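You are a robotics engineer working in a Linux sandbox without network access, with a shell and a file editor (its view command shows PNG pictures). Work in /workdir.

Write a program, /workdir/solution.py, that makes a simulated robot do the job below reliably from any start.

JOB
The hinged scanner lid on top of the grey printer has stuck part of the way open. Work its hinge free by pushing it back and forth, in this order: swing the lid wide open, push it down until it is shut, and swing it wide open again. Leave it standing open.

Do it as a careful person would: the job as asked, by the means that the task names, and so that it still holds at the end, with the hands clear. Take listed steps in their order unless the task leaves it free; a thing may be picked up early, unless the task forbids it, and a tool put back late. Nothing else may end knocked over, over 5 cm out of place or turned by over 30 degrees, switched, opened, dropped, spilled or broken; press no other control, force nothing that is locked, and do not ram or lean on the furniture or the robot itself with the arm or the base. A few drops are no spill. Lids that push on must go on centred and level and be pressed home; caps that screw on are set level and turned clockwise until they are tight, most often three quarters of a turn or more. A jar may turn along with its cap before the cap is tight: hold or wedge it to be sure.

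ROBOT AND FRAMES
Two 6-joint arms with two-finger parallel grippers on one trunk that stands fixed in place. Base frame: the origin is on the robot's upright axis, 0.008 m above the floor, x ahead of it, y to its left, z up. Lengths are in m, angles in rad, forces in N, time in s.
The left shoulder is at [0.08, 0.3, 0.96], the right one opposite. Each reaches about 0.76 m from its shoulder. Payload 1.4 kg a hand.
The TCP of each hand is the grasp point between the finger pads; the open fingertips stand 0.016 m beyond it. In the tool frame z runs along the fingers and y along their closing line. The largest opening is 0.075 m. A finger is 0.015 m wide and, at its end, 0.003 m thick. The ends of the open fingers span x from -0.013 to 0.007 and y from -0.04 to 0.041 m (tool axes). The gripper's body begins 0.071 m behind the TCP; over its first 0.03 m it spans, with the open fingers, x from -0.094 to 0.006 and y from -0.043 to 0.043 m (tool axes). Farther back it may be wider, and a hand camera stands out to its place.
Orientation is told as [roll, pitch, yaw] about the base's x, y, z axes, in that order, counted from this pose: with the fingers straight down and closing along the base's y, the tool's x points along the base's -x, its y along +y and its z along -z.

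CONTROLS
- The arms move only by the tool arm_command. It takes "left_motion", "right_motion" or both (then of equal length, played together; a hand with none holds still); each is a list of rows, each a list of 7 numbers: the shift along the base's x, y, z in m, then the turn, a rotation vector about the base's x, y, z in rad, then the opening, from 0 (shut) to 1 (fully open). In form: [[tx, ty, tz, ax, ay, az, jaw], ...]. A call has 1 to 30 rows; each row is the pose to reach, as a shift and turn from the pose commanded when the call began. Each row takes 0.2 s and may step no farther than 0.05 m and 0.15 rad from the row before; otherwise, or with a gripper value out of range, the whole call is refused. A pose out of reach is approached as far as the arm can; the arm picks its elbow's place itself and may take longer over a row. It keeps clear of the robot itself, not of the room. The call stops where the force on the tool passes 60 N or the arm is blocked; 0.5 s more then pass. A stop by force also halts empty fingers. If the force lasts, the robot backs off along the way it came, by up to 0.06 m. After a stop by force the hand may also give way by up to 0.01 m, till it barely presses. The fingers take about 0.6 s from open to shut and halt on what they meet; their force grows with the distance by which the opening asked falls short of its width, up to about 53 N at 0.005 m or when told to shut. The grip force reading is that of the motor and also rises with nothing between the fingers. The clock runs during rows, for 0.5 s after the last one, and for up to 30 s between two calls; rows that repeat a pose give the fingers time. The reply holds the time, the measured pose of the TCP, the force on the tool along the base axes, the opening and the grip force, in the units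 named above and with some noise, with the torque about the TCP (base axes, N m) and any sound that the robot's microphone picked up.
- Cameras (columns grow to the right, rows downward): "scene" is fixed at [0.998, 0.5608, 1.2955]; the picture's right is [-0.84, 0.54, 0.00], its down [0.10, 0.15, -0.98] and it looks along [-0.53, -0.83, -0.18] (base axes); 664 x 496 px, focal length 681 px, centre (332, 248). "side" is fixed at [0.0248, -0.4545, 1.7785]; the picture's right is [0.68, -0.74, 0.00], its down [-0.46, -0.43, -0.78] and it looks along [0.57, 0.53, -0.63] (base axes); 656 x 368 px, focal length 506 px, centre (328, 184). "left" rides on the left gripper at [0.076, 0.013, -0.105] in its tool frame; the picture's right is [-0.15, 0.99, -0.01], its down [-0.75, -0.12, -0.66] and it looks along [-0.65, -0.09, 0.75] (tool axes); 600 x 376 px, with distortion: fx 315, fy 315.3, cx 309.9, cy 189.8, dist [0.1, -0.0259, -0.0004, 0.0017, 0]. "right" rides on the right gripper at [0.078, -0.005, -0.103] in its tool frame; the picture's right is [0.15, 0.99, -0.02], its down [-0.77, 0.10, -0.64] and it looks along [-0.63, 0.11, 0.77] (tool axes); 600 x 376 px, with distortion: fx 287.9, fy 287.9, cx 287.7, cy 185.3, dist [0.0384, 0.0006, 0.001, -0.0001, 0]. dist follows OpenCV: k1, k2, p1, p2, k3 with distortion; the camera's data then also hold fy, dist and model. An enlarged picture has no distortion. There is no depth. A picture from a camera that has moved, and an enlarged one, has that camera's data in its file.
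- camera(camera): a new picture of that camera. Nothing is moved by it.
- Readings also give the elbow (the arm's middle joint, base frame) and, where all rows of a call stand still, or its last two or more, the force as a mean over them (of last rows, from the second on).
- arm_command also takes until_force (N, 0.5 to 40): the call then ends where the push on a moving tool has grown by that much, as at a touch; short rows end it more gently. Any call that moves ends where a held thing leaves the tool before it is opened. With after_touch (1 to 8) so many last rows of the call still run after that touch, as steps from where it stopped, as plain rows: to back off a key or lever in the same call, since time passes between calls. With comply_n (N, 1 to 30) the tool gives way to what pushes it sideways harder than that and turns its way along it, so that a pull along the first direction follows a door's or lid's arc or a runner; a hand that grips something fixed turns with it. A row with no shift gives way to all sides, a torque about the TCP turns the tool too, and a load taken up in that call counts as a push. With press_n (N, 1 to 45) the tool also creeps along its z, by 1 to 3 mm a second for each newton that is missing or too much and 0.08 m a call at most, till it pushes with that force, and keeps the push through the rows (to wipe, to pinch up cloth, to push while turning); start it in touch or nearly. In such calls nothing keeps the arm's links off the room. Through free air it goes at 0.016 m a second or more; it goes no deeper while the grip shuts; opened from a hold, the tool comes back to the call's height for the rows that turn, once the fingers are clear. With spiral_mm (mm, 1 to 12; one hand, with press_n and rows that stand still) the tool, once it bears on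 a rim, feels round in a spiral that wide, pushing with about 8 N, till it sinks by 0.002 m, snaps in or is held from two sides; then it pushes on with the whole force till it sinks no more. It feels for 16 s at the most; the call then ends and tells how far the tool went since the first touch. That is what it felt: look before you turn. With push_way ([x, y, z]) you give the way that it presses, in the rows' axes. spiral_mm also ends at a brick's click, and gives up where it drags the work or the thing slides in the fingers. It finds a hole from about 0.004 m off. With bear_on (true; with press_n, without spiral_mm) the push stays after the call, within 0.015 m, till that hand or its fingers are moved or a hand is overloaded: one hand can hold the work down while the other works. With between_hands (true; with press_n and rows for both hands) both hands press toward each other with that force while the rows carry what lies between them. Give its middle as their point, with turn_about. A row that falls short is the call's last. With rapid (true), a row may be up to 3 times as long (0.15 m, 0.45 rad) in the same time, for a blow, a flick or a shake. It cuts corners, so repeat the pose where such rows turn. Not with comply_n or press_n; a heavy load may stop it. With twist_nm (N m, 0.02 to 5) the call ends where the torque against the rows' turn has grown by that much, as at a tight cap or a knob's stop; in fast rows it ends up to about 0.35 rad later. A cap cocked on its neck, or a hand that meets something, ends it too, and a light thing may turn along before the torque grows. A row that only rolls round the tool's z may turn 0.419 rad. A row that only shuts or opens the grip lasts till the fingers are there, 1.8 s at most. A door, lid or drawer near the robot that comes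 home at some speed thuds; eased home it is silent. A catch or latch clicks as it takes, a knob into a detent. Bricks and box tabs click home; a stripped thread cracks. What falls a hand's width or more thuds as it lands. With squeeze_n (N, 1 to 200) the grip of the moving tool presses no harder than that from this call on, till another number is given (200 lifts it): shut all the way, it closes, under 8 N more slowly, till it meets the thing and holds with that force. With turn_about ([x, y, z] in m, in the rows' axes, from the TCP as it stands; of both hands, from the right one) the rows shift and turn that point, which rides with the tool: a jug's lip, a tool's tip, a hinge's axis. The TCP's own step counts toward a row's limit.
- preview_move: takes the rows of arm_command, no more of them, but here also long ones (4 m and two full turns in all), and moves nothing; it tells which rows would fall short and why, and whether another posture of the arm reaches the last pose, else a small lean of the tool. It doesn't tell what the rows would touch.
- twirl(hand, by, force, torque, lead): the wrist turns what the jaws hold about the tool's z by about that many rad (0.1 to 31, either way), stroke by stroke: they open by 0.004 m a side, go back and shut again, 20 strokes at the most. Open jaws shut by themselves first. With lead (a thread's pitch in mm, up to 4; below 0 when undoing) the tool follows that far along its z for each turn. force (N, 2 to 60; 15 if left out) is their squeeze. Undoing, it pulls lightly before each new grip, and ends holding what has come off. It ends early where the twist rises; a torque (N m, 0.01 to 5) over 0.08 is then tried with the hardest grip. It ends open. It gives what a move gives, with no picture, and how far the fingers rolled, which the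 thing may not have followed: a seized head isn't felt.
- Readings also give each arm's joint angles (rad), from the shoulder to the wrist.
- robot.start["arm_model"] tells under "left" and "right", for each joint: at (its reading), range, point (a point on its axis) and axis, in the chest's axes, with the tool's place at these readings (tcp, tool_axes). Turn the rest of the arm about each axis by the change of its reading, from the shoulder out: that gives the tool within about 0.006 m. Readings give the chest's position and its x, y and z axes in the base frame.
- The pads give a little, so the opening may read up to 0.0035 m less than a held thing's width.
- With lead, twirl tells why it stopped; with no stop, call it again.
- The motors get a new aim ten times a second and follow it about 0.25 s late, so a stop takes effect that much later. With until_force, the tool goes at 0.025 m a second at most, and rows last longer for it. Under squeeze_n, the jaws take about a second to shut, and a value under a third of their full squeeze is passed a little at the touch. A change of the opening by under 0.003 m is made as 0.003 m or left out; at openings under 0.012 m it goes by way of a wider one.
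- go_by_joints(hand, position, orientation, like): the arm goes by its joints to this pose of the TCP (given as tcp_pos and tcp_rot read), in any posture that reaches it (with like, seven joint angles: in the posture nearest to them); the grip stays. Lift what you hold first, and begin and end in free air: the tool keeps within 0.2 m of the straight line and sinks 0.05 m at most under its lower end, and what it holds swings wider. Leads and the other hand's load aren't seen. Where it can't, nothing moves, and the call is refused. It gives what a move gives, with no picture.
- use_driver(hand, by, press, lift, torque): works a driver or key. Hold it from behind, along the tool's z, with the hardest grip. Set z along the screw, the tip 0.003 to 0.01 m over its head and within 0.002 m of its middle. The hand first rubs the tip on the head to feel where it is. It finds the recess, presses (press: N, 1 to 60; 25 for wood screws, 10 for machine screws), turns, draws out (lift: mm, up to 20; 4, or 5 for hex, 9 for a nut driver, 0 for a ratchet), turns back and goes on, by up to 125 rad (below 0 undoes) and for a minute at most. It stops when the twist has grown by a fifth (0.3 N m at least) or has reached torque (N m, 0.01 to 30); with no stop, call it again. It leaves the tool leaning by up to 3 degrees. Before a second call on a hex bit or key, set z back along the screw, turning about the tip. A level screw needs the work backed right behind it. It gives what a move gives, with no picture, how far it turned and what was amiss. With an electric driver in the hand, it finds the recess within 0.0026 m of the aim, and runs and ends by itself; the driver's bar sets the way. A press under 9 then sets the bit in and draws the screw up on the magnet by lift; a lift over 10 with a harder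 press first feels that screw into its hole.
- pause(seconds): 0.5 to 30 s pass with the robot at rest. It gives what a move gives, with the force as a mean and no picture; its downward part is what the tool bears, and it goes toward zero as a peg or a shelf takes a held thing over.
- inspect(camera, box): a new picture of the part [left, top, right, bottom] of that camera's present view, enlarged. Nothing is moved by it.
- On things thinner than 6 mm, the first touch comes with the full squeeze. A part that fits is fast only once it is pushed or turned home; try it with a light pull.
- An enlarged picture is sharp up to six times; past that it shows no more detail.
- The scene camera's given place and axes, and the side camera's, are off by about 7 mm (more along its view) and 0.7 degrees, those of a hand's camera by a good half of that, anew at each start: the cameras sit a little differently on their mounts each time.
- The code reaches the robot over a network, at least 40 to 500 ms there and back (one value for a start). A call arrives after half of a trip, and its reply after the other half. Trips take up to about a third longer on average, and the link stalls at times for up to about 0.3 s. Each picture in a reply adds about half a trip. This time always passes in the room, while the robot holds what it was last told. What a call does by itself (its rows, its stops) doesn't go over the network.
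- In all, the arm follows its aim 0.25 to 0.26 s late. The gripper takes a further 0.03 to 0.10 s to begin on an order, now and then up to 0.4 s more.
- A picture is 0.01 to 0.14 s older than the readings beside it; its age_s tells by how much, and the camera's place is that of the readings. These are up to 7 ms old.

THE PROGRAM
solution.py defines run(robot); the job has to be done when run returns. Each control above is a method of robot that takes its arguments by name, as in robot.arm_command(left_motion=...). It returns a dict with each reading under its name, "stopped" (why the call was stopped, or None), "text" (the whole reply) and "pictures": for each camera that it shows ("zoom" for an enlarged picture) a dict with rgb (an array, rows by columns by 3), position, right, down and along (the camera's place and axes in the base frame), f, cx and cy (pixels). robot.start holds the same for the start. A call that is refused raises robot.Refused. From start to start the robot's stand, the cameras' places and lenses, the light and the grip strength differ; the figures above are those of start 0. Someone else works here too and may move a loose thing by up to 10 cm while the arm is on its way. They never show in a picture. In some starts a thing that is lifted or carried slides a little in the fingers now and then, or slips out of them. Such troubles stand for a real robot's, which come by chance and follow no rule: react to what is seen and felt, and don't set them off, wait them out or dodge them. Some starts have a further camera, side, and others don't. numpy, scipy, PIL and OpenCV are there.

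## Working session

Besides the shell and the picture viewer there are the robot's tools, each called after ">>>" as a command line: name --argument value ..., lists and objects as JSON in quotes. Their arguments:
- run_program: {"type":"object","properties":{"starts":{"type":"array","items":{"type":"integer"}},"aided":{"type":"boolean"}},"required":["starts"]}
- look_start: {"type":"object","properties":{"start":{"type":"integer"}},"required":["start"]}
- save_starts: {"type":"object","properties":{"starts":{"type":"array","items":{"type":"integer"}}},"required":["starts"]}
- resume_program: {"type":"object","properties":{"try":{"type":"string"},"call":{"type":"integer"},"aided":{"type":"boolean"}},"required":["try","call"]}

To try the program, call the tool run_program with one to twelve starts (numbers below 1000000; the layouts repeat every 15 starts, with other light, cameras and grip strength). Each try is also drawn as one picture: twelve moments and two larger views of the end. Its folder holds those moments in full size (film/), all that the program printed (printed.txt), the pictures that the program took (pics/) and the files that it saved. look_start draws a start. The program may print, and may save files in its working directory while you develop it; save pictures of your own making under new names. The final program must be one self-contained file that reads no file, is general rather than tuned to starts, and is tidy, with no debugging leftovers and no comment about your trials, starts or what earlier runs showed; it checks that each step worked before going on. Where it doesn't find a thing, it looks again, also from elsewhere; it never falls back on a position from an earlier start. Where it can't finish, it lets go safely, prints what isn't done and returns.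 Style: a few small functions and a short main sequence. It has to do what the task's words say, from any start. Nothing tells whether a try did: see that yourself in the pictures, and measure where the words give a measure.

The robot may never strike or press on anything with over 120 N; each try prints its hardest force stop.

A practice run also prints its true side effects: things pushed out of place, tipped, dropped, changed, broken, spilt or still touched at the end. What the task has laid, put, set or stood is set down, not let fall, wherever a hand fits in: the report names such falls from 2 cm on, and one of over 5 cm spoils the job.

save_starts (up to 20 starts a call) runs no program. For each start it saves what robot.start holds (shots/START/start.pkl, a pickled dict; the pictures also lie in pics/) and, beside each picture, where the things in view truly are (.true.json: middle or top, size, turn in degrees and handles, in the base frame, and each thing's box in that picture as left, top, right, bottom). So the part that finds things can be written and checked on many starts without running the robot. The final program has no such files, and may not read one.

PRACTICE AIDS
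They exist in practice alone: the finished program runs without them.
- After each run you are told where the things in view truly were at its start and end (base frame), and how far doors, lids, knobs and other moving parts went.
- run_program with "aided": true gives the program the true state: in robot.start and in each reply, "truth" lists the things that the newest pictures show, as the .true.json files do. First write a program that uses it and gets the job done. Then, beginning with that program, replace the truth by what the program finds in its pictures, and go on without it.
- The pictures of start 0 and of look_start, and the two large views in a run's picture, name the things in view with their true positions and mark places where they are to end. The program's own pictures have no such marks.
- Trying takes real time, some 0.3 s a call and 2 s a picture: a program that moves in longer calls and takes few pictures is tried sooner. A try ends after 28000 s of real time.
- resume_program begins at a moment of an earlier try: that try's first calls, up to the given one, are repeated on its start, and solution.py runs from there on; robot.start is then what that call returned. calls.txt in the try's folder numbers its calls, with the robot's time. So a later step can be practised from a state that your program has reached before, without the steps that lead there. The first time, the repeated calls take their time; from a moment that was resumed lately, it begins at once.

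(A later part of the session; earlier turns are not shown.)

```bash
cd /workdir; ls runs | tail -15; python3 dev/ls3.py 027; for s in 101 103 110; do echo == $s; grep -n -E "push_lid_down|CLICK" runs/027_start$s/log.txt | tail -50 | cut -c1-170; done
```

```text
024_start8
025_start2
025_start8
026_start1
026_start2
027_start100
027_start101
027_start102
027_start103
027_start104
027_start105
027_start108
027_start109
027_start110
027_start111
100 q0.71 [10.7|] lift(12 r278) [21.4|0] draw(34) [21.0|48] lift(12 r285) [32.3|50] press(15 r288) [0.0|43] rel(293) [8.2|45] lift(13.5 r292) [32.2|48] 
101 q0.72 [12.0|] lift(12 r278) [21.3|0] draw(24) [21.0|46] lift(12 r279) [34.1|48] press(50 r286) [0.0|45] rel(303) [8.1|46] BLK lift(13.5 r268) [11.4|46] lift(13.5 r296) [34.1|49] 
102 q0.72 [13.0|] lift(13.5 r268) [21.3|0] draw(27) [21.1|49] lift(13.5 r290) [34.0|50] press(15 r286) [0.0|47] rel(293) [9.3|46] lift(13.5 r285) [33.7|47] 
103 q0.63 [10.7|] lift(13.5 r270) [21.2|1] draw(32) [21.0|44] lift(13.5 r276) [33.9|45] press(50 r286) [0.0|41] rel(304) [7.9|41] lift(15 r270) [33.3|43] 
104 q0.76 [12.0|] lift(12 r271) [21.3|0] draw(22) [21.0|47] lift(13.5 r274) [34.4|49] press(15 r288) [0.0|43] rel(300) [8.2|44] lift(13.5 r274) [34.1|46] 
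105 q0.75 [11.9|] lift(13.5 r277) [21.2|0] draw(35) [21.0|50] lift(12 r296 SLID) [32.8|51] lift(0 r278) [32.8|50] press(20 r289) [0.0|45] rel(297) [11.5|46] lift(13.5 r293) [32.6|48] 
108 q0.70 [10.7|] lift(13.5 r272) [21.2|0] draw(26) [20.9|50] lift(13.5 r293) [33.1|50] press(15 r288) [0.0|46] rel(291) [8.7|44] lift(13.5 r288) [32.7|46] 
109 q0.76 [12.1|] lift(12 r271) [21.4|0] draw(19) [21.1|46] lift(12 r277) [34.3|48] press(15 r288) [0.0|44] rel(294) [8.1|44] lift(13.5 r272) [34.2|47] 
110 q0.68 REJ(0 scene 0.51) [13.1|] BLK lift(12 r283) [21.1|0] draw(17) [20.9|46] lift(12 r298 SLID) [32.2|49] REJ(8 left 0.56) REJ(9 left 0.56) BLK lift(10.5 r282) [34.0|48] press(50 r285) [0.0|44] rel(299) [7.8|44] lift(15 r303 SLID) [33.6|45] BLK lift(0 r279) [33.5|47] 
111 q0.76 [11.0|] lift(15 r269) [21.4|0] draw(17) [21.1|46] lift(13.5 r276) [34.2|47] press(15 r287) [0.0|44] rel(294) [8.6|39] lift(15 r273) [31.6|41] 
== 101
136:== fit 7 right push_lid_down q 0.86 lid 34.4 (34.1) chg [ 14. -3. -10.] yaw 46.3 err [-1.1 -0.3 -0.9] t 2
137:. push_lid_down [-0.359 0.187 0.217] r 0.287 a 49.3 [1. 0. 1.] lag 0.002 gap 0.000
138:. push_lid_down [-0.238 0.187 0.219] r 0.288 a 49.5 [-3. 3. -3.] lag 0.005 gap 0.000
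139:. push_lid_down [-0.233 0.191 0.198] r 0.275 a 46.0 [ 3. -7. 5.] lag 0.002 gap 0.000
140:. push_lid_down/swing:3.0 [-0.234 0.195 0.182] r 0.266 a 43.0 [ 2. -4. 4.] lag 0.009 gap 0.000
141:. push_lid_down/swing:3.0 [-0.234 0.196 0.182] r 0.267 a 42.8 [ 0. -4. 5.] lag 0.023 gap 0.000
142:. push_lid_down/swing:4.5 [-0.234 0.2 0.175] r 0.266 a 41.1 [-0. -3. 4.] lag 0.026 gap 0.000
143:. push_lid_down/swing:4.5 [-0.234 0.206 0.168] r 0.265 a 39.2 [ 1. -4. 5.] lag 0.026 gap 0.000
144:. push_lid_down/swing:4.5 [-0.234 0.211 0.161] r 0.265 a 37.3 [ 2. -6. 7.] lag 0.026 gap 0.000
145:. push_lid_down/swing:4.5 [-0.234 0.215 0.154] r 0.265 a 35.5 [-0. -2. 4.] lag 0.027 gap 0.000
146:. push_lid_down/swing:4.5 [-0.234 0.221 0.144] r 0.264 a 33.0 [ 1. -4. 4.] lag 0.024 gap 0.000
147:. push_lid_down/swing:4.5 [-0.234 0.227 0.135] r 0.264 a 30.8 [ 2. -3. 5.] lag 0.025 gap 0.000
148:. push_lid_down/swing:4.5 [-0.235 0.233 0.124] r 0.264 a 28.0 [ 1. -2. 3.] lag 0.022 gap 0.000
149:. push_lid_down/swing:4.5 [-0.236 0.238 0.114] r 0.264 a 25.7 [ 1. -2. 4.] lag 0.024 gap 0.000
150:. push_lid_down/swing:4.5 [-0.238 0.241 0.105] r 0.263 a 23.6 [ 1. -2. 4.] lag 0.024 gap 0.000
151:. push_lid_down/swing:4.5 [-0.241 0.245 0.097] r 0.263 a 21.5 [ 0. -1. 4.] lag 0.023 gap 0.000
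152:. push_lid_down/swing:4.5 [-0.243 0.248 0.087] r 0.262 a 19.3 [-1. 0. 1.] lag 0.023 gap 0.000
153:. push_lid_down/swing:4.5 [-0.244 0.25 0.079] r 0.263 a 17.6 [ 1. -1. 4.] lag 0.024 gap 0.000
154:. push_lid_down/swing:4.5 [-0.244 0.253 0.073] r 0.264 a 16.0 [ 1. -1. 4.] lag 0.024 gap 0.000
155:. push_lid_down/swing:4.5 [-0.245 0.255 0.064] r 0.263 a 14.2 [-0. 1. 2.] lag 0.023 gap 0.000
156:. push_lid_down/swing:4.5 [-0.245 0.257 0.06 ] r 0.264 a 13.1 [ 0. -1. 3.] lag 0.025 gap 0.000
157:. push_lid_down/swing:4.5 [-0.245 0.259 0.053] r 0.264 a 11.6 [0. 0. 3.] lag 0.024 gap 0.000
158:. push_lid_down/swing:4.5 [-0.245 0.26 0.047] r 0.264 a 10.2 [ 2. -1. 3.] lag 0.023 gap 0.000
159:. push_lid_down/swing:4.5 [-0.246 0.26 0.042] r 0.264 a 9.2 [-0. -1. 4.] lag 0.024 gap 0.000
160:. push_lid_down/swing:4.5 [-0.246 0.261 0.04 ] r 0.264 a 8.6 [-3. 2. 4.] lag 0.026 gap 0.000
161:. push_lid_down/swing:6.0 [-0.246 0.261 0.038] r 0.264 a 8.3 [-2. 2. 5.] lag 0.034 gap 0.000
162:. push_lid_down/swing:7.5 [-0.246 0.261 0.036] r 0.264 a 7.9 [-2. -1. 8.] lag 0.042 gap 0.000
163:. push_lid_down/swing:9.0 [-0.246 0.262 0.032] r 0.264 a 7.0 [-1. 0. 7.] lag 0.047 gap 0.000
164:. push_lid_down/swing:9.0 [-0.246 0.263 0.028] r 0.265 a 6.2 [-0. -1. 10.] lag 0.047 gap 0.000 CLICK
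165:. push_lid_down/swing:9.0 [-0.246 0.263 0.029] r 0.264 a 6.2 [-2. 0. 8.] lag 0.049 gap 0.000
166:. push_lid_down/swing:10.5/relax [-0.245 0.263 0.031] r 0.264 a 6.6 [-0. 1. 1.] lag 0.002 gap 0.000
167:. push_lid_down [-0.238 0.281 0.071] r 0.290 a 14.2 [-2. 1. -2.] lag 0.003 gap 0.000
168:. push_lid_down/look [-0.225 0.378 0.109] r 0.393 a 16.0 [ 2. -2. 1.] lag 0.002 gap 0.000
169:== fit 8 right push_lid_down q 0.78 lid 0.0 (-0.9) chg [-1. -2. -3.] yaw 46.4 err [-1.2 -0.1 -0.9] t 8
170:. push_lid_down [-0.234 0.288 0.08 ] r 0.299 a 15.5 [-2. 2. -2.] lag 0.004 gap 0.000
171:. push_lid_down [-0.226 0.283 0.065] r 0.291 a 13.0 [0. 0. 2.] lag 0.006 gap 0.000
172:. push_lid_down [-0.229 0.283 0.034] r 0.285 a 6.8 [ 2. -2. 5.] lag 0.007 gap 0.000
173:. push_lid_down/press:15 [-0.23 0.283 0.034] r 0.285 a 6.8 [-0. 0. 2.] lag 0.007 gap 0.000
174:. push_lid_down/press:20 [-0.229 0.283 0.034] r 0.285 a 6.9 [ 3. -3. 5.] lag 0.007 gap 0.000
175:. push_lid_down/press:25 [-0.229 0.284 0.033] r 0.285 a 6.7 [-5. 3. -1.] lag 0.006 gap 0.000
176:. push_lid_down/press:30 [-0.229 0.284 0.034] r 0.286 a 6.7 [-1. -2. 2.] lag 0.007 gap 0.000
177:. push_lid_down/press:35 [-0.229 0.284 0.034] r 0.286 a 6.8 [ 1. -2. 3.] lag 0.007 gap 0.000
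178:. push_lid_down/press:40 [-0.229 0.284 0.033] r 0.286 a 6.7 [-3. 2. -0.] lag 0.007 gap 0.000
179:. push_lid_down/press:45 [-0.228 0.284 0.034] r 0.286 a 6.8 [-5. 6. -3.] lag 0.007 gap 0.000
180:. push_lid_down/press:50 [-0.229 0.284 0.034] r 0.286 a 6.8 [1. 0. 1.] lag 0.007 gap 0.000
181:. push_lid_down/relax [-0.228 0.284 0.034] r 0.286 a 6.8 [ 1. -1. 2.] lag 0.000 gap 0.000
182:. push_lid_down/shift [-0.289 0.283 0.088] r 0.296 a 17.3 [ 1. 1. -2.] lag 0.006 gap 0.000
183:. push_lid_down [-0.447 0.35 0.062] r 0.356 a 10.0 [ 1. -2. 2.] lag 0.003 gap 0.074
184:. push_lid_down [-0.416 0.316 -0.084] r 0.327 a -14.8 [ 1. -0. 1.] lag 0.004 gap 0.074
185:== push_lid_down () -> None
== 103
142:. push_lid_down [-0.232 0.192 0.198] r 0.276 a 45.9 [ 3. -5. 2.] lag 0.002 gap 0.000
143:. push_lid_down/swing:3.0 [-0.234 0.196 0.182] r 0.267 a 42.9 [ 2. -5. 4.] lag 0.010 gap 0.000
144:. push_lid_down/swing:3.0 [-0.234 0.196 0.18 ] r 0.266 a 42.6 [ 2. -4. 3.] lag 0.025 gap 0.000
145:. push_lid_down/swing:4.5 [-0.234 0.199 0.177] r 0.266 a 41.7 [ 1. -4. 6.] lag 0.033 gap 0.000
146:. push_lid_down/swing:4.5 [-0.234 0.204 0.171] r 0.266 a 40.0 [ 1. -5. 6.] lag 0.029 gap 0.000
147:. push_lid_down/swing:4.5 [-0.234 0.208 0.166] r 0.266 a 38.6 [ 1. -2. 4.] lag 0.031 gap 0.000
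148:. push_lid_down/swing:4.5 [-0.234 0.212 0.161] r 0.266 a 37.3 [ 1. -4. 6.] lag 0.031 gap 0.000
149:. push_lid_down/swing:4.5 [-0.234 0.217 0.154] r 0.266 a 35.5 [ 2. -3. 6.] lag 0.029 gap 0.000
150:. push_lid_down/swing:4.5 [-0.234 0.222 0.146] r 0.265 a 33.3 [ 1. -3. 5.] lag 0.027 gap 0.000
151:. push_lid_down/swing:4.5 [-0.234 0.227 0.137] r 0.265 a 31.2 [ 1. -3. 5.] lag 0.028 gap 0.000
152:. push_lid_down/swing:4.5 [-0.234 0.232 0.129] r 0.265 a 29.0 [ 2. -2. 7.] lag 0.028 gap 0.000
153:. push_lid_down/swing:4.5 [-0.234 0.235 0.123] r 0.266 a 27.6 [ 1. -1. 4.] lag 0.030 gap 0.000
154:. push_lid_down/swing:4.5 [-0.235 0.239 0.116] r 0.265 a 26.0 [ 0. -1. 4.] lag 0.029 gap 0.000
155:. push_lid_down/swing:4.5 [-0.235 0.242 0.109] r 0.265 a 24.4 [ 0. -2. 4.] lag 0.029 gap 0.000
156:. push_lid_down/swing:4.5 [-0.238 0.246 0.099] r 0.265 a 21.9 [ 1. -1. 5.] lag 0.024 gap 0.000
157:. push_lid_down/swing:4.5 [-0.241 0.247 0.09 ] r 0.262 a 19.9 [ 0. -2. 4.] lag 0.025 gap 0.000
158:. push_lid_down/swing:4.5 [-0.243 0.249 0.083] r 0.262 a 18.4 [ 3. -1. 4.] lag 0.027 gap 0.000
159:. push_lid_down/swing:4.5 [-0.243 0.25 0.077] r 0.262 a 17.2 [ 1. -1. 5.] lag 0.028 gap 0.000
160:. push_lid_down/swing:4.5 [-0.243 0.252 0.073] r 0.262 a 16.2 [ 1. -1. 3.] lag 0.029 gap 0.000
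161:. push_lid_down/swing:4.5 [-0.243 0.254 0.065] r 0.263 a 14.3 [-1. 3. 0.] lag 0.025 gap 0.000
162:. push_lid_down/swing:4.5 [-0.243 0.256 0.058] r 0.262 a 12.8 [ 1. -0. 2.] lag 0.026 gap 0.000
163:. push_lid_down/swing:4.5 [-0.243 0.257 0.052] r 0.262 a 11.5 [ 1. -1. 3.] lag 0.026 gap 0.000
164:. push_lid_down/swing:4.5 [-0.243 0.259 0.045] r 0.263 a 10.0 [-1. 1. 2.] lag 0.025 gap 0.000
165:. push_lid_down/swing:4.5 [-0.243 0.26 0.043] r 0.263 a 9.3 [-2. 1. 2.] lag 0.028 gap 0.000
166:. push_lid_down/swing:4.5 [-0.243 0.259 0.042] r 0.263 a 9.2 [-2. 2. 3.] lag 0.030 gap 0.000
167:. push_lid_down/swing:6.0 [-0.243 0.259 0.041] r 0.263 a 8.9 [-2. 1. 5.] lag 0.038 gap 0.000
168:. push_lid_down/swing:7.5 [-0.244 0.26 0.039] r 0.263 a 8.6 [-1. -1. 7.] lag 0.045 gap 0.000
169:. push_lid_down/swing:9.0 [-0.244 0.26 0.035] r 0.263 a 7.7 [-0. -1. 8.] lag 0.051 gap 0.000
170:. push_lid_down/swing:9.0 [-0.243 0.262 0.032] r 0.264 a 6.9 [-3. 1. 6.] lag 0.051 gap 0.000 CLICK
171:. push_lid_down/swing:9.0 [-0.244 0.261 0.031] r 0.263 a 6.7 [-2. -1. 10.] lag 0.053 gap 0.000
172:. push_lid_down/swing:10.5/relax [-0.243 0.26 0.033] r 0.262 a 7.3 [-6. 5. -3.] lag 0.003 gap 0.000
173:. push_lid_down [-0.237 0.281 0.077] r 0.291 a 15.2 [-3. 1. -4.] lag 0.001 gap 0.000
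174:. push_lid_down/look [-0.225 0.375 0.106] r 0.390 a 15.8 [-0. 0. 0.] lag 0.003 gap 0.000
175:== fit 8 right push_lid_down q 0.82 lid 0.0 (-0.2) chg [-2. -2. 0.] yaw 53.0 err [-3.8 -0.3 -2.1] t 1
176:. push_lid_down [-0.234 0.289 0.08 ] r 0.300 a 15.6 [ 0. 1. -0.] lag 0.003 gap 0.000
177:. push_lid_down [-0.228 0.283 0.059] r 0.289 a 11.8 [ 3. -0. 1.] lag 0.001 gap 0.000
178:. push_lid_down [-0.229 0.283 0.033] r 0.285 a 6.6 [ 3. -3. 4.] lag 0.001 gap 0.000
179:. push_lid_down/press:15 [-0.23 0.283 0.034] r 0.285 a 6.8 [ 3. -2. 2.] lag 0.001 gap 0.000
180:. push_lid_down/press:20 [-0.231 0.285 0.032] r 0.287 a 6.4 [ 0. -1. 1.] lag 0.002 gap 0.000
181:. push_lid_down/press:25 [-0.231 0.284 0.033] r 0.286 a 6.5 [-6. 5. -4.] lag 0.001 gap 0.000
182:. push_lid_down/press:30 [-0.231 0.284 0.033] r 0.286 a 6.6 [-3. 3. -3.] lag 0.001 gap 0.000
183:. push_lid_down/press:35 [-0.231 0.283 0.032] r 0.285 a 6.5 [-6. 6. -4.] lag 0.002 gap 0.000
184:. push_lid_down/press:40 [-0.231 0.285 0.033] r 0.286 a 6.5 [-2. 1. -2.] lag 0.002 gap 0.000
185:. push_lid_down/press:45 [-0.232 0.283 0.032] r 0.285 a 6.5 [ 3. -2. 2.] lag 0.002 gap 0.000
186:. push_lid_down/press:50 [-0.231 0.284 0.033] r 0.286 a 6.7 [ 2. -2. 2.] lag 0.001 gap 0.000
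187:. push_lid_down/relax [-0.231 0.284 0.033] r 0.286 a 6.6 [-3. 3. -2.] lag 0.001 gap 0.000
188:. push_lid_down/shift [-0.289 0.283 0.086] r 0.295 a 16.9 [ 1. -1. -3.] lag 0.007 gap 0.000
189:. push_lid_down [-0.448 0.262 0.056] r 0.267 a 12.0 [ 2. -2. -0.] lag 0.004 gap 0.075
190:. push_lid_down [-0.421 0.224 -0.089] r 0.241 a -21.7 [-0. 1. 2.] lag 0.003 gap 0.075
191:== push_lid_down () -> None
== 110
170:== fit 12 right push_lid_down q 0.83 lid 34.8 (34.0) chg [-3. 8. 16.] yaw 45.1 err [ 0.6 -0. -2.2] t 2
171:. push_lid_down [-0.357 0.186 0.22 ] r 0.288 a 49.8 [ 1. 5. -4.] lag 0.002 gap 0.000
172:. push_lid_down [-0.237 0.183 0.221] r 0.287 a 50.3 [-2. 3. -4.] lag 0.004 gap 0.000
173:. push_lid_down [-0.234 0.191 0.196] r 0.274 a 45.7 [ 3. -6. 4.] lag 0.003 gap 0.000
174:. push_lid_down/swing:3.0 [-0.235 0.195 0.182] r 0.267 a 43.1 [ 2. -4. 3.] lag 0.009 gap 0.000
175:. push_lid_down/swing:3.0 [-0.235 0.194 0.182] r 0.266 a 43.1 [ 1. -5. 4.] lag 0.023 gap 0.000
176:. push_lid_down/swing:4.5 [-0.235 0.198 0.177] r 0.266 a 41.9 [-1. 1. 2.] lag 0.027 gap 0.000
177:. push_lid_down/swing:4.5 [-0.235 0.201 0.172] r 0.265 a 40.6 [ 1. -4. 5.] lag 0.027 gap 0.000
178:. push_lid_down/swing:4.5 [-0.235 0.205 0.167] r 0.264 a 39.3 [ 1. -3. 5.] lag 0.027 gap 0.000
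179:. push_lid_down/swing:4.5 [-0.235 0.209 0.16 ] r 0.263 a 37.5 [ 1. -5. 5.] lag 0.025 gap 0.000
180:. push_lid_down/swing:4.5 [-0.235 0.214 0.152] r 0.262 a 35.4 [ 1. -2. 4.] lag 0.024 gap 0.000
181:. push_lid_down/swing:4.5 [-0.235 0.22 0.143] r 0.263 a 33.1 [ 2. -3. 5.] lag 0.024 gap 0.000
182:. push_lid_down/swing:4.5 [-0.235 0.227 0.133] r 0.263 a 30.4 [ 1. -4. 5.] lag 0.022 gap 0.000
183:. push_lid_down/swing:4.5 [-0.235 0.231 0.121] r 0.261 a 27.7 [ 1. -3. 5.] lag 0.021 gap 0.000
184:. push_lid_down/swing:4.5 [-0.237 0.236 0.109] r 0.260 a 24.7 [ 1. -3. 4.] lag 0.020 gap 0.000
185:. push_lid_down/swing:4.5 [-0.238 0.24 0.102] r 0.260 a 23.1 [ 0. -2. 4.] lag 0.025 gap 0.000
186:. push_lid_down/swing:4.5 [-0.24 0.243 0.092] r 0.260 a 20.8 [ 2. -2. 4.] lag 0.022 gap 0.000
187:. push_lid_down/swing:4.5 [-0.24 0.245 0.085] r 0.260 a 19.1 [0. 0. 1.] lag 0.024 gap 0.000
188:. push_lid_down/swing:4.5 [-0.24 0.248 0.08 ] r 0.260 a 17.9 [-1. 2. 3.] lag 0.026 gap 0.000
189:. push_lid_down/swing:4.5 [-0.241 0.25 0.073] r 0.260 a 16.3 [ 1. -2. 5.] lag 0.024 gap 0.000
190:. push_lid_down/swing:4.5 [-0.241 0.252 0.067] r 0.260 a 14.9 [ 1. -1. 3.] lag 0.024 gap 0.000
191:. push_lid_down/swing:4.5 [-0.242 0.253 0.061] r 0.260 a 13.5 [ 2. -1. 4.] lag 0.024 gap 0.000
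192:. push_lid_down/swing:4.5 [-0.242 0.254 0.056] r 0.260 a 12.3 [ 1. -0. 3.] lag 0.024 gap 0.000
193:. push_lid_down/swing:4.5 [-0.242 0.257 0.048] r 0.261 a 10.5 [ 0. -0. 2.] lag 0.022 gap 0.000
194:. push_lid_down/swing:4.5 [-0.242 0.258 0.042] r 0.261 a 9.2 [0. 0. 3.] lag 0.023 gap 0.000
195:. push_lid_down/swing:4.5 [-0.242 0.259 0.038] r 0.261 a 8.3 [-2. 2. 1.] lag 0.024 gap 0.000
196:. push_lid_down/swing:4.5 [-0.242 0.259 0.036] r 0.261 a 7.9 [-2. 1. 3.] lag 0.026 gap 0.000
197:. push_lid_down/swing:6.0 [-0.243 0.259 0.034] r 0.261 a 7.5 [-2. 1. 5.] lag 0.033 gap 0.000
198:. push_lid_down/swing:7.5 [-0.243 0.259 0.033] r 0.262 a 7.2 [-1. 1. 7.] lag 0.041 gap 0.000
199:. push_lid_down/swing:9.0 [-0.243 0.26 0.03 ] r 0.261 a 6.7 [-1. 0. 8.] lag 0.047 gap 0.000
200:. push_lid_down/swing:10.5/relax [-0.242 0.26 0.032] r 0.262 a 7.1 [-3. 3. -2.] lag 0.002 gap 0.000
201:. push_lid_down [-0.237 0.281 0.072] r 0.290 a 14.4 [-2. 2. -3.] lag 0.004 gap 0.000
202:. push_lid_down/look [-0.224 0.375 0.111] r 0.391 a 16.5 [ 3. -3. 3.] lag 0.004 gap 0.000
203:== fit 13 right push_lid_down q 0.79 lid 0.0 (-0.4) chg [-1. -1. -3.] yaw 45.2 err [ 0.1 0.6 -2.4] t 1
204:. push_lid_down [-0.235 0.29 0.079] r 0.301 a 15.2 [-3. 4. -3.] lag 0.004 gap 0.000
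205:. push_lid_down [-0.227 0.283 0.066] r 0.291 a 13.0 [-2. 3. -1.] lag 0.006 gap 0.000
206:. push_lid_down [-0.229 0.283 0.031] r 0.285 a 6.3 [ 2. -2. 3.] lag 0.005 gap 0.000 CLICK
207:. push_lid_down/press:15 [-0.229 0.283 0.031] r 0.285 a 6.3 [ 2. -1. 1.] lag 0.005 gap 0.000
208:. push_lid_down/press:20 [-0.229 0.284 0.031] r 0.286 a 6.2 [ 1. -1. 2.] lag 0.005 gap 0.000
209:. push_lid_down/press:25 [-0.229 0.283 0.031] r 0.285 a 6.2 [ 3. -2. 2.] lag 0.004 gap 0.000
210:. push_lid_down/press:30 [-0.229 0.284 0.031] r 0.285 a 6.3 [ 1. -0. 0.] lag 0.005 gap 0.000
211:. push_lid_down/press:35 [-0.228 0.284 0.031] r 0.285 a 6.1 [-3. 3. -2.] lag 0.005 gap 0.000
212:. push_lid_down/press:40 [-0.229 0.283 0.03 ] r 0.285 a 6.1 [ 3. -2. 4.] lag 0.004 gap 0.000
213:. push_lid_down/press:45 [-0.229 0.284 0.031] r 0.285 a 6.2 [-3. 5. -3.] lag 0.005 gap 0.000
214:. push_lid_down/press:50 [-0.229 0.283 0.031] r 0.285 a 6.3 [-0. 1. 1.] lag 0.005 gap 0.000
215:. push_lid_down/relax [-0.229 0.284 0.031] r 0.286 a 6.3 [-0. 0. -2.] lag 0.001 gap 0.000
216:. push_lid_down/shift [-0.288 0.282 0.085] r 0.295 a 16.9 [-0. 3. -4.] lag 0.006 gap 0.000
217:. push_lid_down [-0.44 0.367 0.045] r 0.370 a 7.0 [ 2. -3. 2.] lag 0.003 gap 0.075
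218:. push_lid_down [-0.407 0.333 -0.101] r 0.348 a -16.9 [ 0. -1. 1.] lag 0.004 gap 0.075
219:== push_lid_down () -> None
```

```bash
cd /workdir; ls runs/027_start111 runs/027_start111/film; cat runs/027_start111/printed.txt | tail -20; python3 dev/ls2.py 027_start111 | cut -c1-200 | tail -60; cat dev/ed.py dev/htest3.py
```

```text
runs/027_start111:
calls.txt
data.pkl
film
film.png
log.txt
pics
printed.txt
solution.py

runs/027_start111/film:
00_0s.png
01_26s.png
02_44s.png
03_65s.png
04_91s.png
05_109s.png
06_140s.png
07_166s.png
08_214s.png
09_278s.png
10_326s.png
11_394s.png
# 027_start111 
== fit 0 scene find q 0.89 lid 10.9 (11.5) chg [76. 35. 4.] yaw 53.4 err [-0.2 -0.2 -0.1] t 6
== fit 1 left survey q 0.86 lid 11.0 (10.9) chg [ -4. -4. -11.] yaw 53.4 err [-0.7 -2.5 1.4] t 4
== fit 2 left lift_lid q 0.83 lid 10.9 (11.0) chg [3. 1. 1.] yaw 53.4 err [-1. -2.7 1.3] t 3
   creep n17 [0.001, 0.267, 0.035] Fv 9.0
   swing n14 mv [15.0] r 0.268>0.269 a 10.6>22.8 u 0.002 lag 0.211 
== lift_lid () -> True
== fit 3 left survey q 0.85 lid 21.4 (21.2) chg [-2. -1. -2.] yaw 53.5 err [-0.7 -2.6 1.3] disp 0.2 t 2
   creep n15 [0.035, 0.343, -0.109] Fv 4.0
   draw n16 [0.038, 0.343, -0.106] [0.031, 0.39, -0.105] F -17.0 gap 0.011
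== draw_forward (np.float64(0.043813009318266725),) -> None
== fit 4 left survey q 0.80 lid 21.1 (21.4) chg [-8. -1. 0.] yaw 53.6 err [-0.7 -2.7 1.3] disp 46.3 t 2
== fit 5 left lift_lid q 0.85 lid 21.0 (21.1) chg [3. 0. 2.] yaw 53.6 err [-1.4 -2.8 1.3] t 2
   creep n17 [-0.0, 0.258, 0.08] Fv 7.0
   swing n20 mv [13.5] r 0.272>0.276 a 20.7>35.9 u 0.003 lag 0.198 
== lift_lid () -> True
== fit 6 left survey q 0.85 lid 34.2 (34.3) chg [-3. 1. -3.] yaw 53.7 err [-0.5 -2.8 1.2] disp 47.5 t 1
== fit 7 right push_lid_down q 0.85 lid 34.5 (34.2) chg [-2. -1. 22.] yaw 53.6 err [-2.3 1.9 3.4] t 2
   swing n24 mv [4.5] r 0.268>0.265 a 43.4>7.2 u -0.243 lag 0.058 
== fit 8 right push_lid_down q 0.76 lid 1.1 (0.1) chg [ 1. -2. -2.] yaw 53.5 err [-1.5 2. 3.6] t 14
   press:15 [-0.231 0.285 0.032] r 0.287 a 6.5 [ 1. -1. 0.] lag 0.008 gap 0.000 CLICK
== push_lid_down () -> None
== fit 9 left survey q 0.84 lid 0.0 (1.1) chg [ -1. -0. -20.] yaw 53.5 err [-0.7 -2.7 1.3] disp 44.2 t 2
== fit 10 left release_catch q 0.82 lid 0.2 (0.0) chg [ 3. 1. -1.] yaw 53.5 err [-1.3 -2.6 1.3] t 2
   creep n20 [0.101, 0.294, -0.012] Fv 18.0
== release_catch (-0.013,) -> None
== fit 11 left survey q 0.81 lid 8.6 (8.0) chg [ 6. -6. 1.] yaw 53.0 err [-0.8 -2.7 1.8] disp 39.3 t 2
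== fit 12 left lift_lid q 0.83 lid 8.5 (8.6) chg [2. 3. 2.] yaw 53.0 err [-1. -2.9 1.7] t 1
   creep n17 [-0.001, 0.268, 0.024] Fv 5.0
   swing n18 mv [15.0] r 0.270>0.273 a 7.9>33.4 u 0.002 lag 0.199 
== lift_lid () -> True
== fit 13 left survey q 0.81 lid 31.6 (31.8) chg [-1. -1. -3.] yaw 53.1 err [-0.4 -2.8 1.6] disp 41.3 t 2
def sub(f,*pairs):
    s=open(f).read()
    for a,b in pairs:
        assert s.count(a)==1,(f,a,s.count(a)); s=s.replace(a,b)
    open(f,'w').write(s)
from htest import *
from multiprocessing import Pool
def one(a):
    i,d=a; rng=np.random.default_rng(i); t=time.time(); v=V.View(d['pic'],d['hidden'],d['pivot'])
    x,q=v.locate(d['g'],d['S']); t=time.time()-t
    x2,q2=v.locate(d['g']+rng.normal(size=8)*d['S'],d['S'])
    loc=lambda x:(d['pivot']-x[:3])@V.turn(2,x[3])
    return q,f"{d['name']:10} {d['c']:5} {d['tag']:14} q {q:.2f} {q2:.2f} e {np.round((loc(x)-loc(d['x']))*1000)} {np.round((loc(x2)-loc(x))*1000)} lid {np.degrees(x[4]):.1f} {np.degrees(x2[4]):.1f} t {t:.0f}",draw(v,d['pic'],x)
if __name__=='__main__':
    D=[d for p in sys.argv[1:] for d in load(p)]
    with Pool(2) as p: R=p.map(one,list(enumerate(D)),1)
    for r in R: print(r[1])
    R.sort(key=lambda r:r[0])
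    cv2.imwrite('/workdir/pics/hfit.png',mont([r[2] for r in R[:6]],3,600,376,[r[1][:32] for r in R[:6]]))
```

View /workdir/start0/pics/000_scene.png

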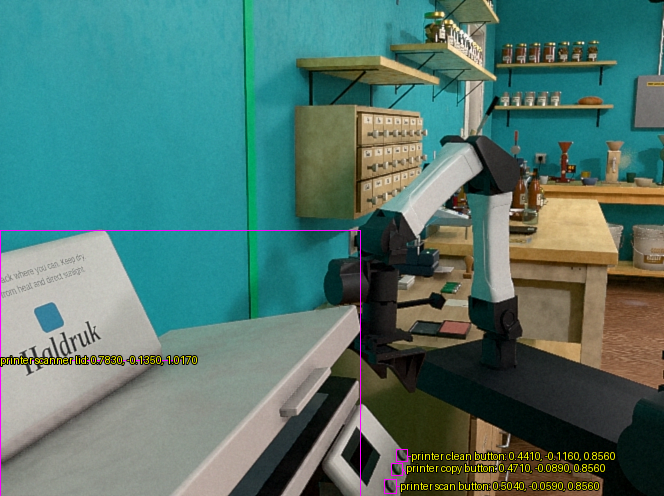

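View /workdir/runs/027_start111/film.png

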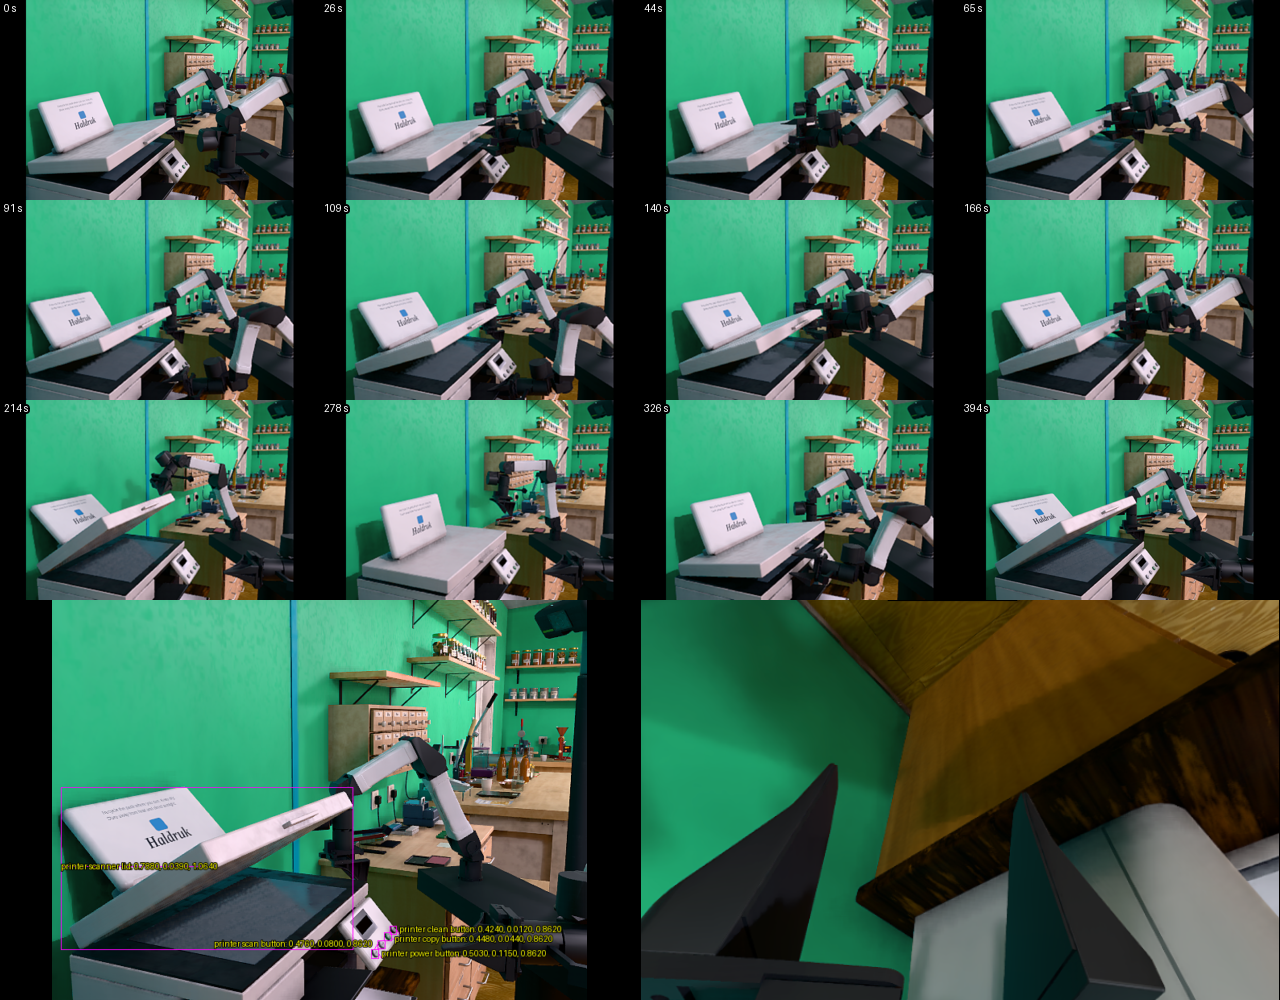

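```bash
cd /workdir; for s in 111 108 101; do echo == $s; grep -n -E "release_catch" runs/027_start$s/log.txt | tail -18 | cut -c1-170; done
```

```text
== 111
188:. release_catch/creep [ 0.101 0.307 -0.011] r 0.307 a -2.0 [-2. 4. 2.] lag 0.005 gap 0.000
189:. release_catch/creep [ 0.099 0.305 -0.015] r 0.305 a -2.7 [-2. 2. 2.] lag 0.004 gap 0.000
190:. release_catch/creep [ 0.101 0.303 -0.011] r 0.303 a -2.1 [-2. 4. 3.] lag 0.006 gap 0.000
191:. release_catch/creep [ 0.1 0.3 -0.014] r 0.300 a -2.7 [-1. 1. 0.] lag 0.005 gap 0.000
192:. release_catch/creep [ 0.1 0.298 -0.013] r 0.298 a -2.5 [-3. 3. 3.] lag 0.005 gap 0.000
193:. release_catch/creep [ 0.1 0.295 -0.014] r 0.296 a -2.6 [-2. 3. 1.] lag 0.004 gap 0.000
194:. release_catch/creep [ 0.1 0.294 -0.012] r 0.294 a -2.4 [-4. 5. 2.] lag 0.005 gap 0.000
195:. release_catch/creep [ 0.1 0.294 -0.012] r 0.294 a -2.2 [-3. 7. 3.] lag 0.008 gap 0.000
196:. release_catch/creep [ 0.101 0.294 -0.012] r 0.294 a -2.4 [-9. 18. 5.] lag 0.010 gap 0.000
197:. release_catch/grip [ 0.1 0.294 -0.011] r 0.294 a -2.1 [-6. 12. 2.] lag 0.011 gap 0.010
198:. release_catch/grip [ 0.1 0.293 -0.006] r 0.293 a -1.2 [-6. 11. 3.] lag 0.015 gap 0.022
199:. release_catch/grip [0.1 0.293 0.001] r 0.293 a 0.2 [-5. 12. 4.] lag 0.020 gap 0.036
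200:. release_catch/grip [0.099 0.294 0.009] r 0.294 a 1.7 [-6. 12. 3.] lag 0.027 gap 0.055
201:. release_catch/grip [0.101 0.29 0.017] r 0.291 a 3.3 [-3. 7. 3.] lag 0.034 gap 0.074
202:. release_catch/relax [0.103 0.292 0.019] r 0.292 a 3.7 [-1. 1. -0.] lag 0.004 gap 0.075
203:. release_catch/grip [0.103 0.292 0.018] r 0.292 a 3.6 [ 0. -0. 0.] lag 0.003 gap 0.060
204:. release_catch/shift [0.103 0.369 0.01 ] r 0.369 a 1.5 [ 2. -2. -2.] lag 0.007 gap 0.060
205:== release_catch (-0.013,) -> None
== 108
185:. release_catch/creep [ 0.101 0.307 -0.01 ] r 0.307 a -1.9 [-1. 4. 2.] lag 0.008 gap 0.000
186:. release_catch/creep [ 0.1 0.304 -0.012] r 0.304 a -2.3 [-1. 2. 2.] lag 0.008 gap 0.000
187:. release_catch/creep [ 0.099 0.301 -0.014] r 0.302 a -2.7 [-1. 4. 2.] lag 0.006 gap 0.000
188:. release_catch/creep [ 0.1 0.299 -0.012] r 0.299 a -2.4 [-1. 4. 2.] lag 0.007 gap 0.000
189:. release_catch/creep [ 0.1 0.297 -0.013] r 0.297 a -2.5 [-2. 4. 2.] lag 0.007 gap 0.000
190:. release_catch/creep [ 0.099 0.293 -0.012] r 0.294 a -2.4 [-2. 4. 2.] lag 0.007 gap 0.000
191:. release_catch/creep [ 0.1 0.291 -0.013] r 0.291 a -2.6 [-1. 4. 3.] lag 0.007 gap 0.000
192:. release_catch/creep [ 0.1 0.291 -0.013] r 0.291 a -2.6 [-3. 9. 2.] lag 0.008 gap 0.000
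193:. release_catch/creep [ 0.101 0.291 -0.013] r 0.291 a -2.5 [-5. 12. 3.] lag 0.009 gap 0.000
194:. release_catch/grip [ 0.1 0.291 -0.006] r 0.291 a -1.3 [-5. 14. 4.] lag 0.014 gap 0.010
195:. release_catch/grip [ 0.1 0.291 -0.001] r 0.291 a -0.2 [-6. 16. 3.] lag 0.018 gap 0.021
196:. release_catch/grip [0.1 0.291 0.006] r 0.291 a 1.1 [-5. 15. 3.] lag 0.025 gap 0.035
197:. release_catch/grip [0.1 0.292 0.016] r 0.292 a 3.0 [-6. 15. 2.] lag 0.034 gap 0.056
198:. release_catch/grip [0.099 0.292 0.024] r 0.293 a 4.8 [-6. 16. 4.] lag 0.042 gap 0.074
199:. release_catch/relax [0.1 0.293 0.027] r 0.294 a 5.2 [ 1. -1. 0.] lag 0.003 gap 0.075
200:. release_catch/grip [0.1 0.293 0.027] r 0.294 a 5.2 [ 2. -1. -1.] lag 0.003 gap 0.060
201:. release_catch/shift [0.098 0.371 0.015] r 0.371 a 2.3 [ 1. -4. -2.] lag 0.009 gap 0.060
202:== release_catch (-0.013,) -> None
== 101
196:. release_catch/creep [ 0.101 0.321 -0.013] r 0.321 a -2.3 [-1. 4. 2.] lag 0.006 gap 0.000
197:. release_catch/creep [ 0.098 0.319 -0.013] r 0.319 a -2.4 [-2. 4. 2.] lag 0.005 gap 0.000
198:. release_catch/creep [ 0.101 0.316 -0.015] r 0.316 a -2.8 [-2. 6. 2.] lag 0.003 gap 0.000
199:. release_catch/creep [ 0.1 0.314 -0.012] r 0.314 a -2.2 [-1. 3. 1.] lag 0.005 gap 0.000
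200:. release_catch/creep [ 0.1 0.311 -0.012] r 0.311 a -2.1 [-1. 3. 3.] lag 0.006 gap 0.000
201:. release_catch/creep [ 0.1 0.309 -0.012] r 0.309 a -2.2 [-2. 4. 2.] lag 0.007 gap 0.000
202:. release_catch/creep [ 0.101 0.306 -0.013] r 0.306 a -2.5 [-1. 5. 2.] lag 0.007 gap 0.000
203:. release_catch/creep [ 0.1 0.303 -0.013] r 0.303 a -2.4 [-2. 4. 3.] lag 0.007 gap 0.000
204:. release_catch/creep [ 0.1 0.303 -0.014] r 0.304 a -2.6 [-4. 12. 2.] lag 0.007 gap 0.000
205:. release_catch/grip [ 0.1 0.303 -0.015] r 0.303 a -2.9 [-2. 8. 2.] lag 0.006 gap 0.011
206:. release_catch/grip [ 0.1 0.303 -0.021] r 0.303 a -3.9 [-3. 7. 3.] lag 0.004 gap 0.023
207:. release_catch/grip [ 0.1 0.303 -0.018] r 0.303 a -3.4 [-4. 10. 2.] lag 0.004 gap 0.037
208:. release_catch/grip [ 0.1 0.303 -0.009] r 0.303 a -1.8 [-4. 11. 2.] lag 0.010 gap 0.055
209:. release_catch/grip [ 0.1 0.304 -0. ] r 0.304 a -0.0 [-2. 6. 3.] lag 0.019 gap 0.073
210:. release_catch/relax [0.101 0.304 0.001] r 0.304 a 0.2 [-1. 3. 2.] lag 0.001 gap 0.073
211:. release_catch/grip [ 0.101 0.304 -0.001] r 0.304 a -0.2 [-0. 1. 0.] lag 0.001 gap 0.060
212:. release_catch/shift [ 0.1 0.381 -0.008] r 0.381 a -1.2 [ 2. -3. -3.] lag 0.007 gap 0.060
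213:== release_catch (-0.013,) -> None
```

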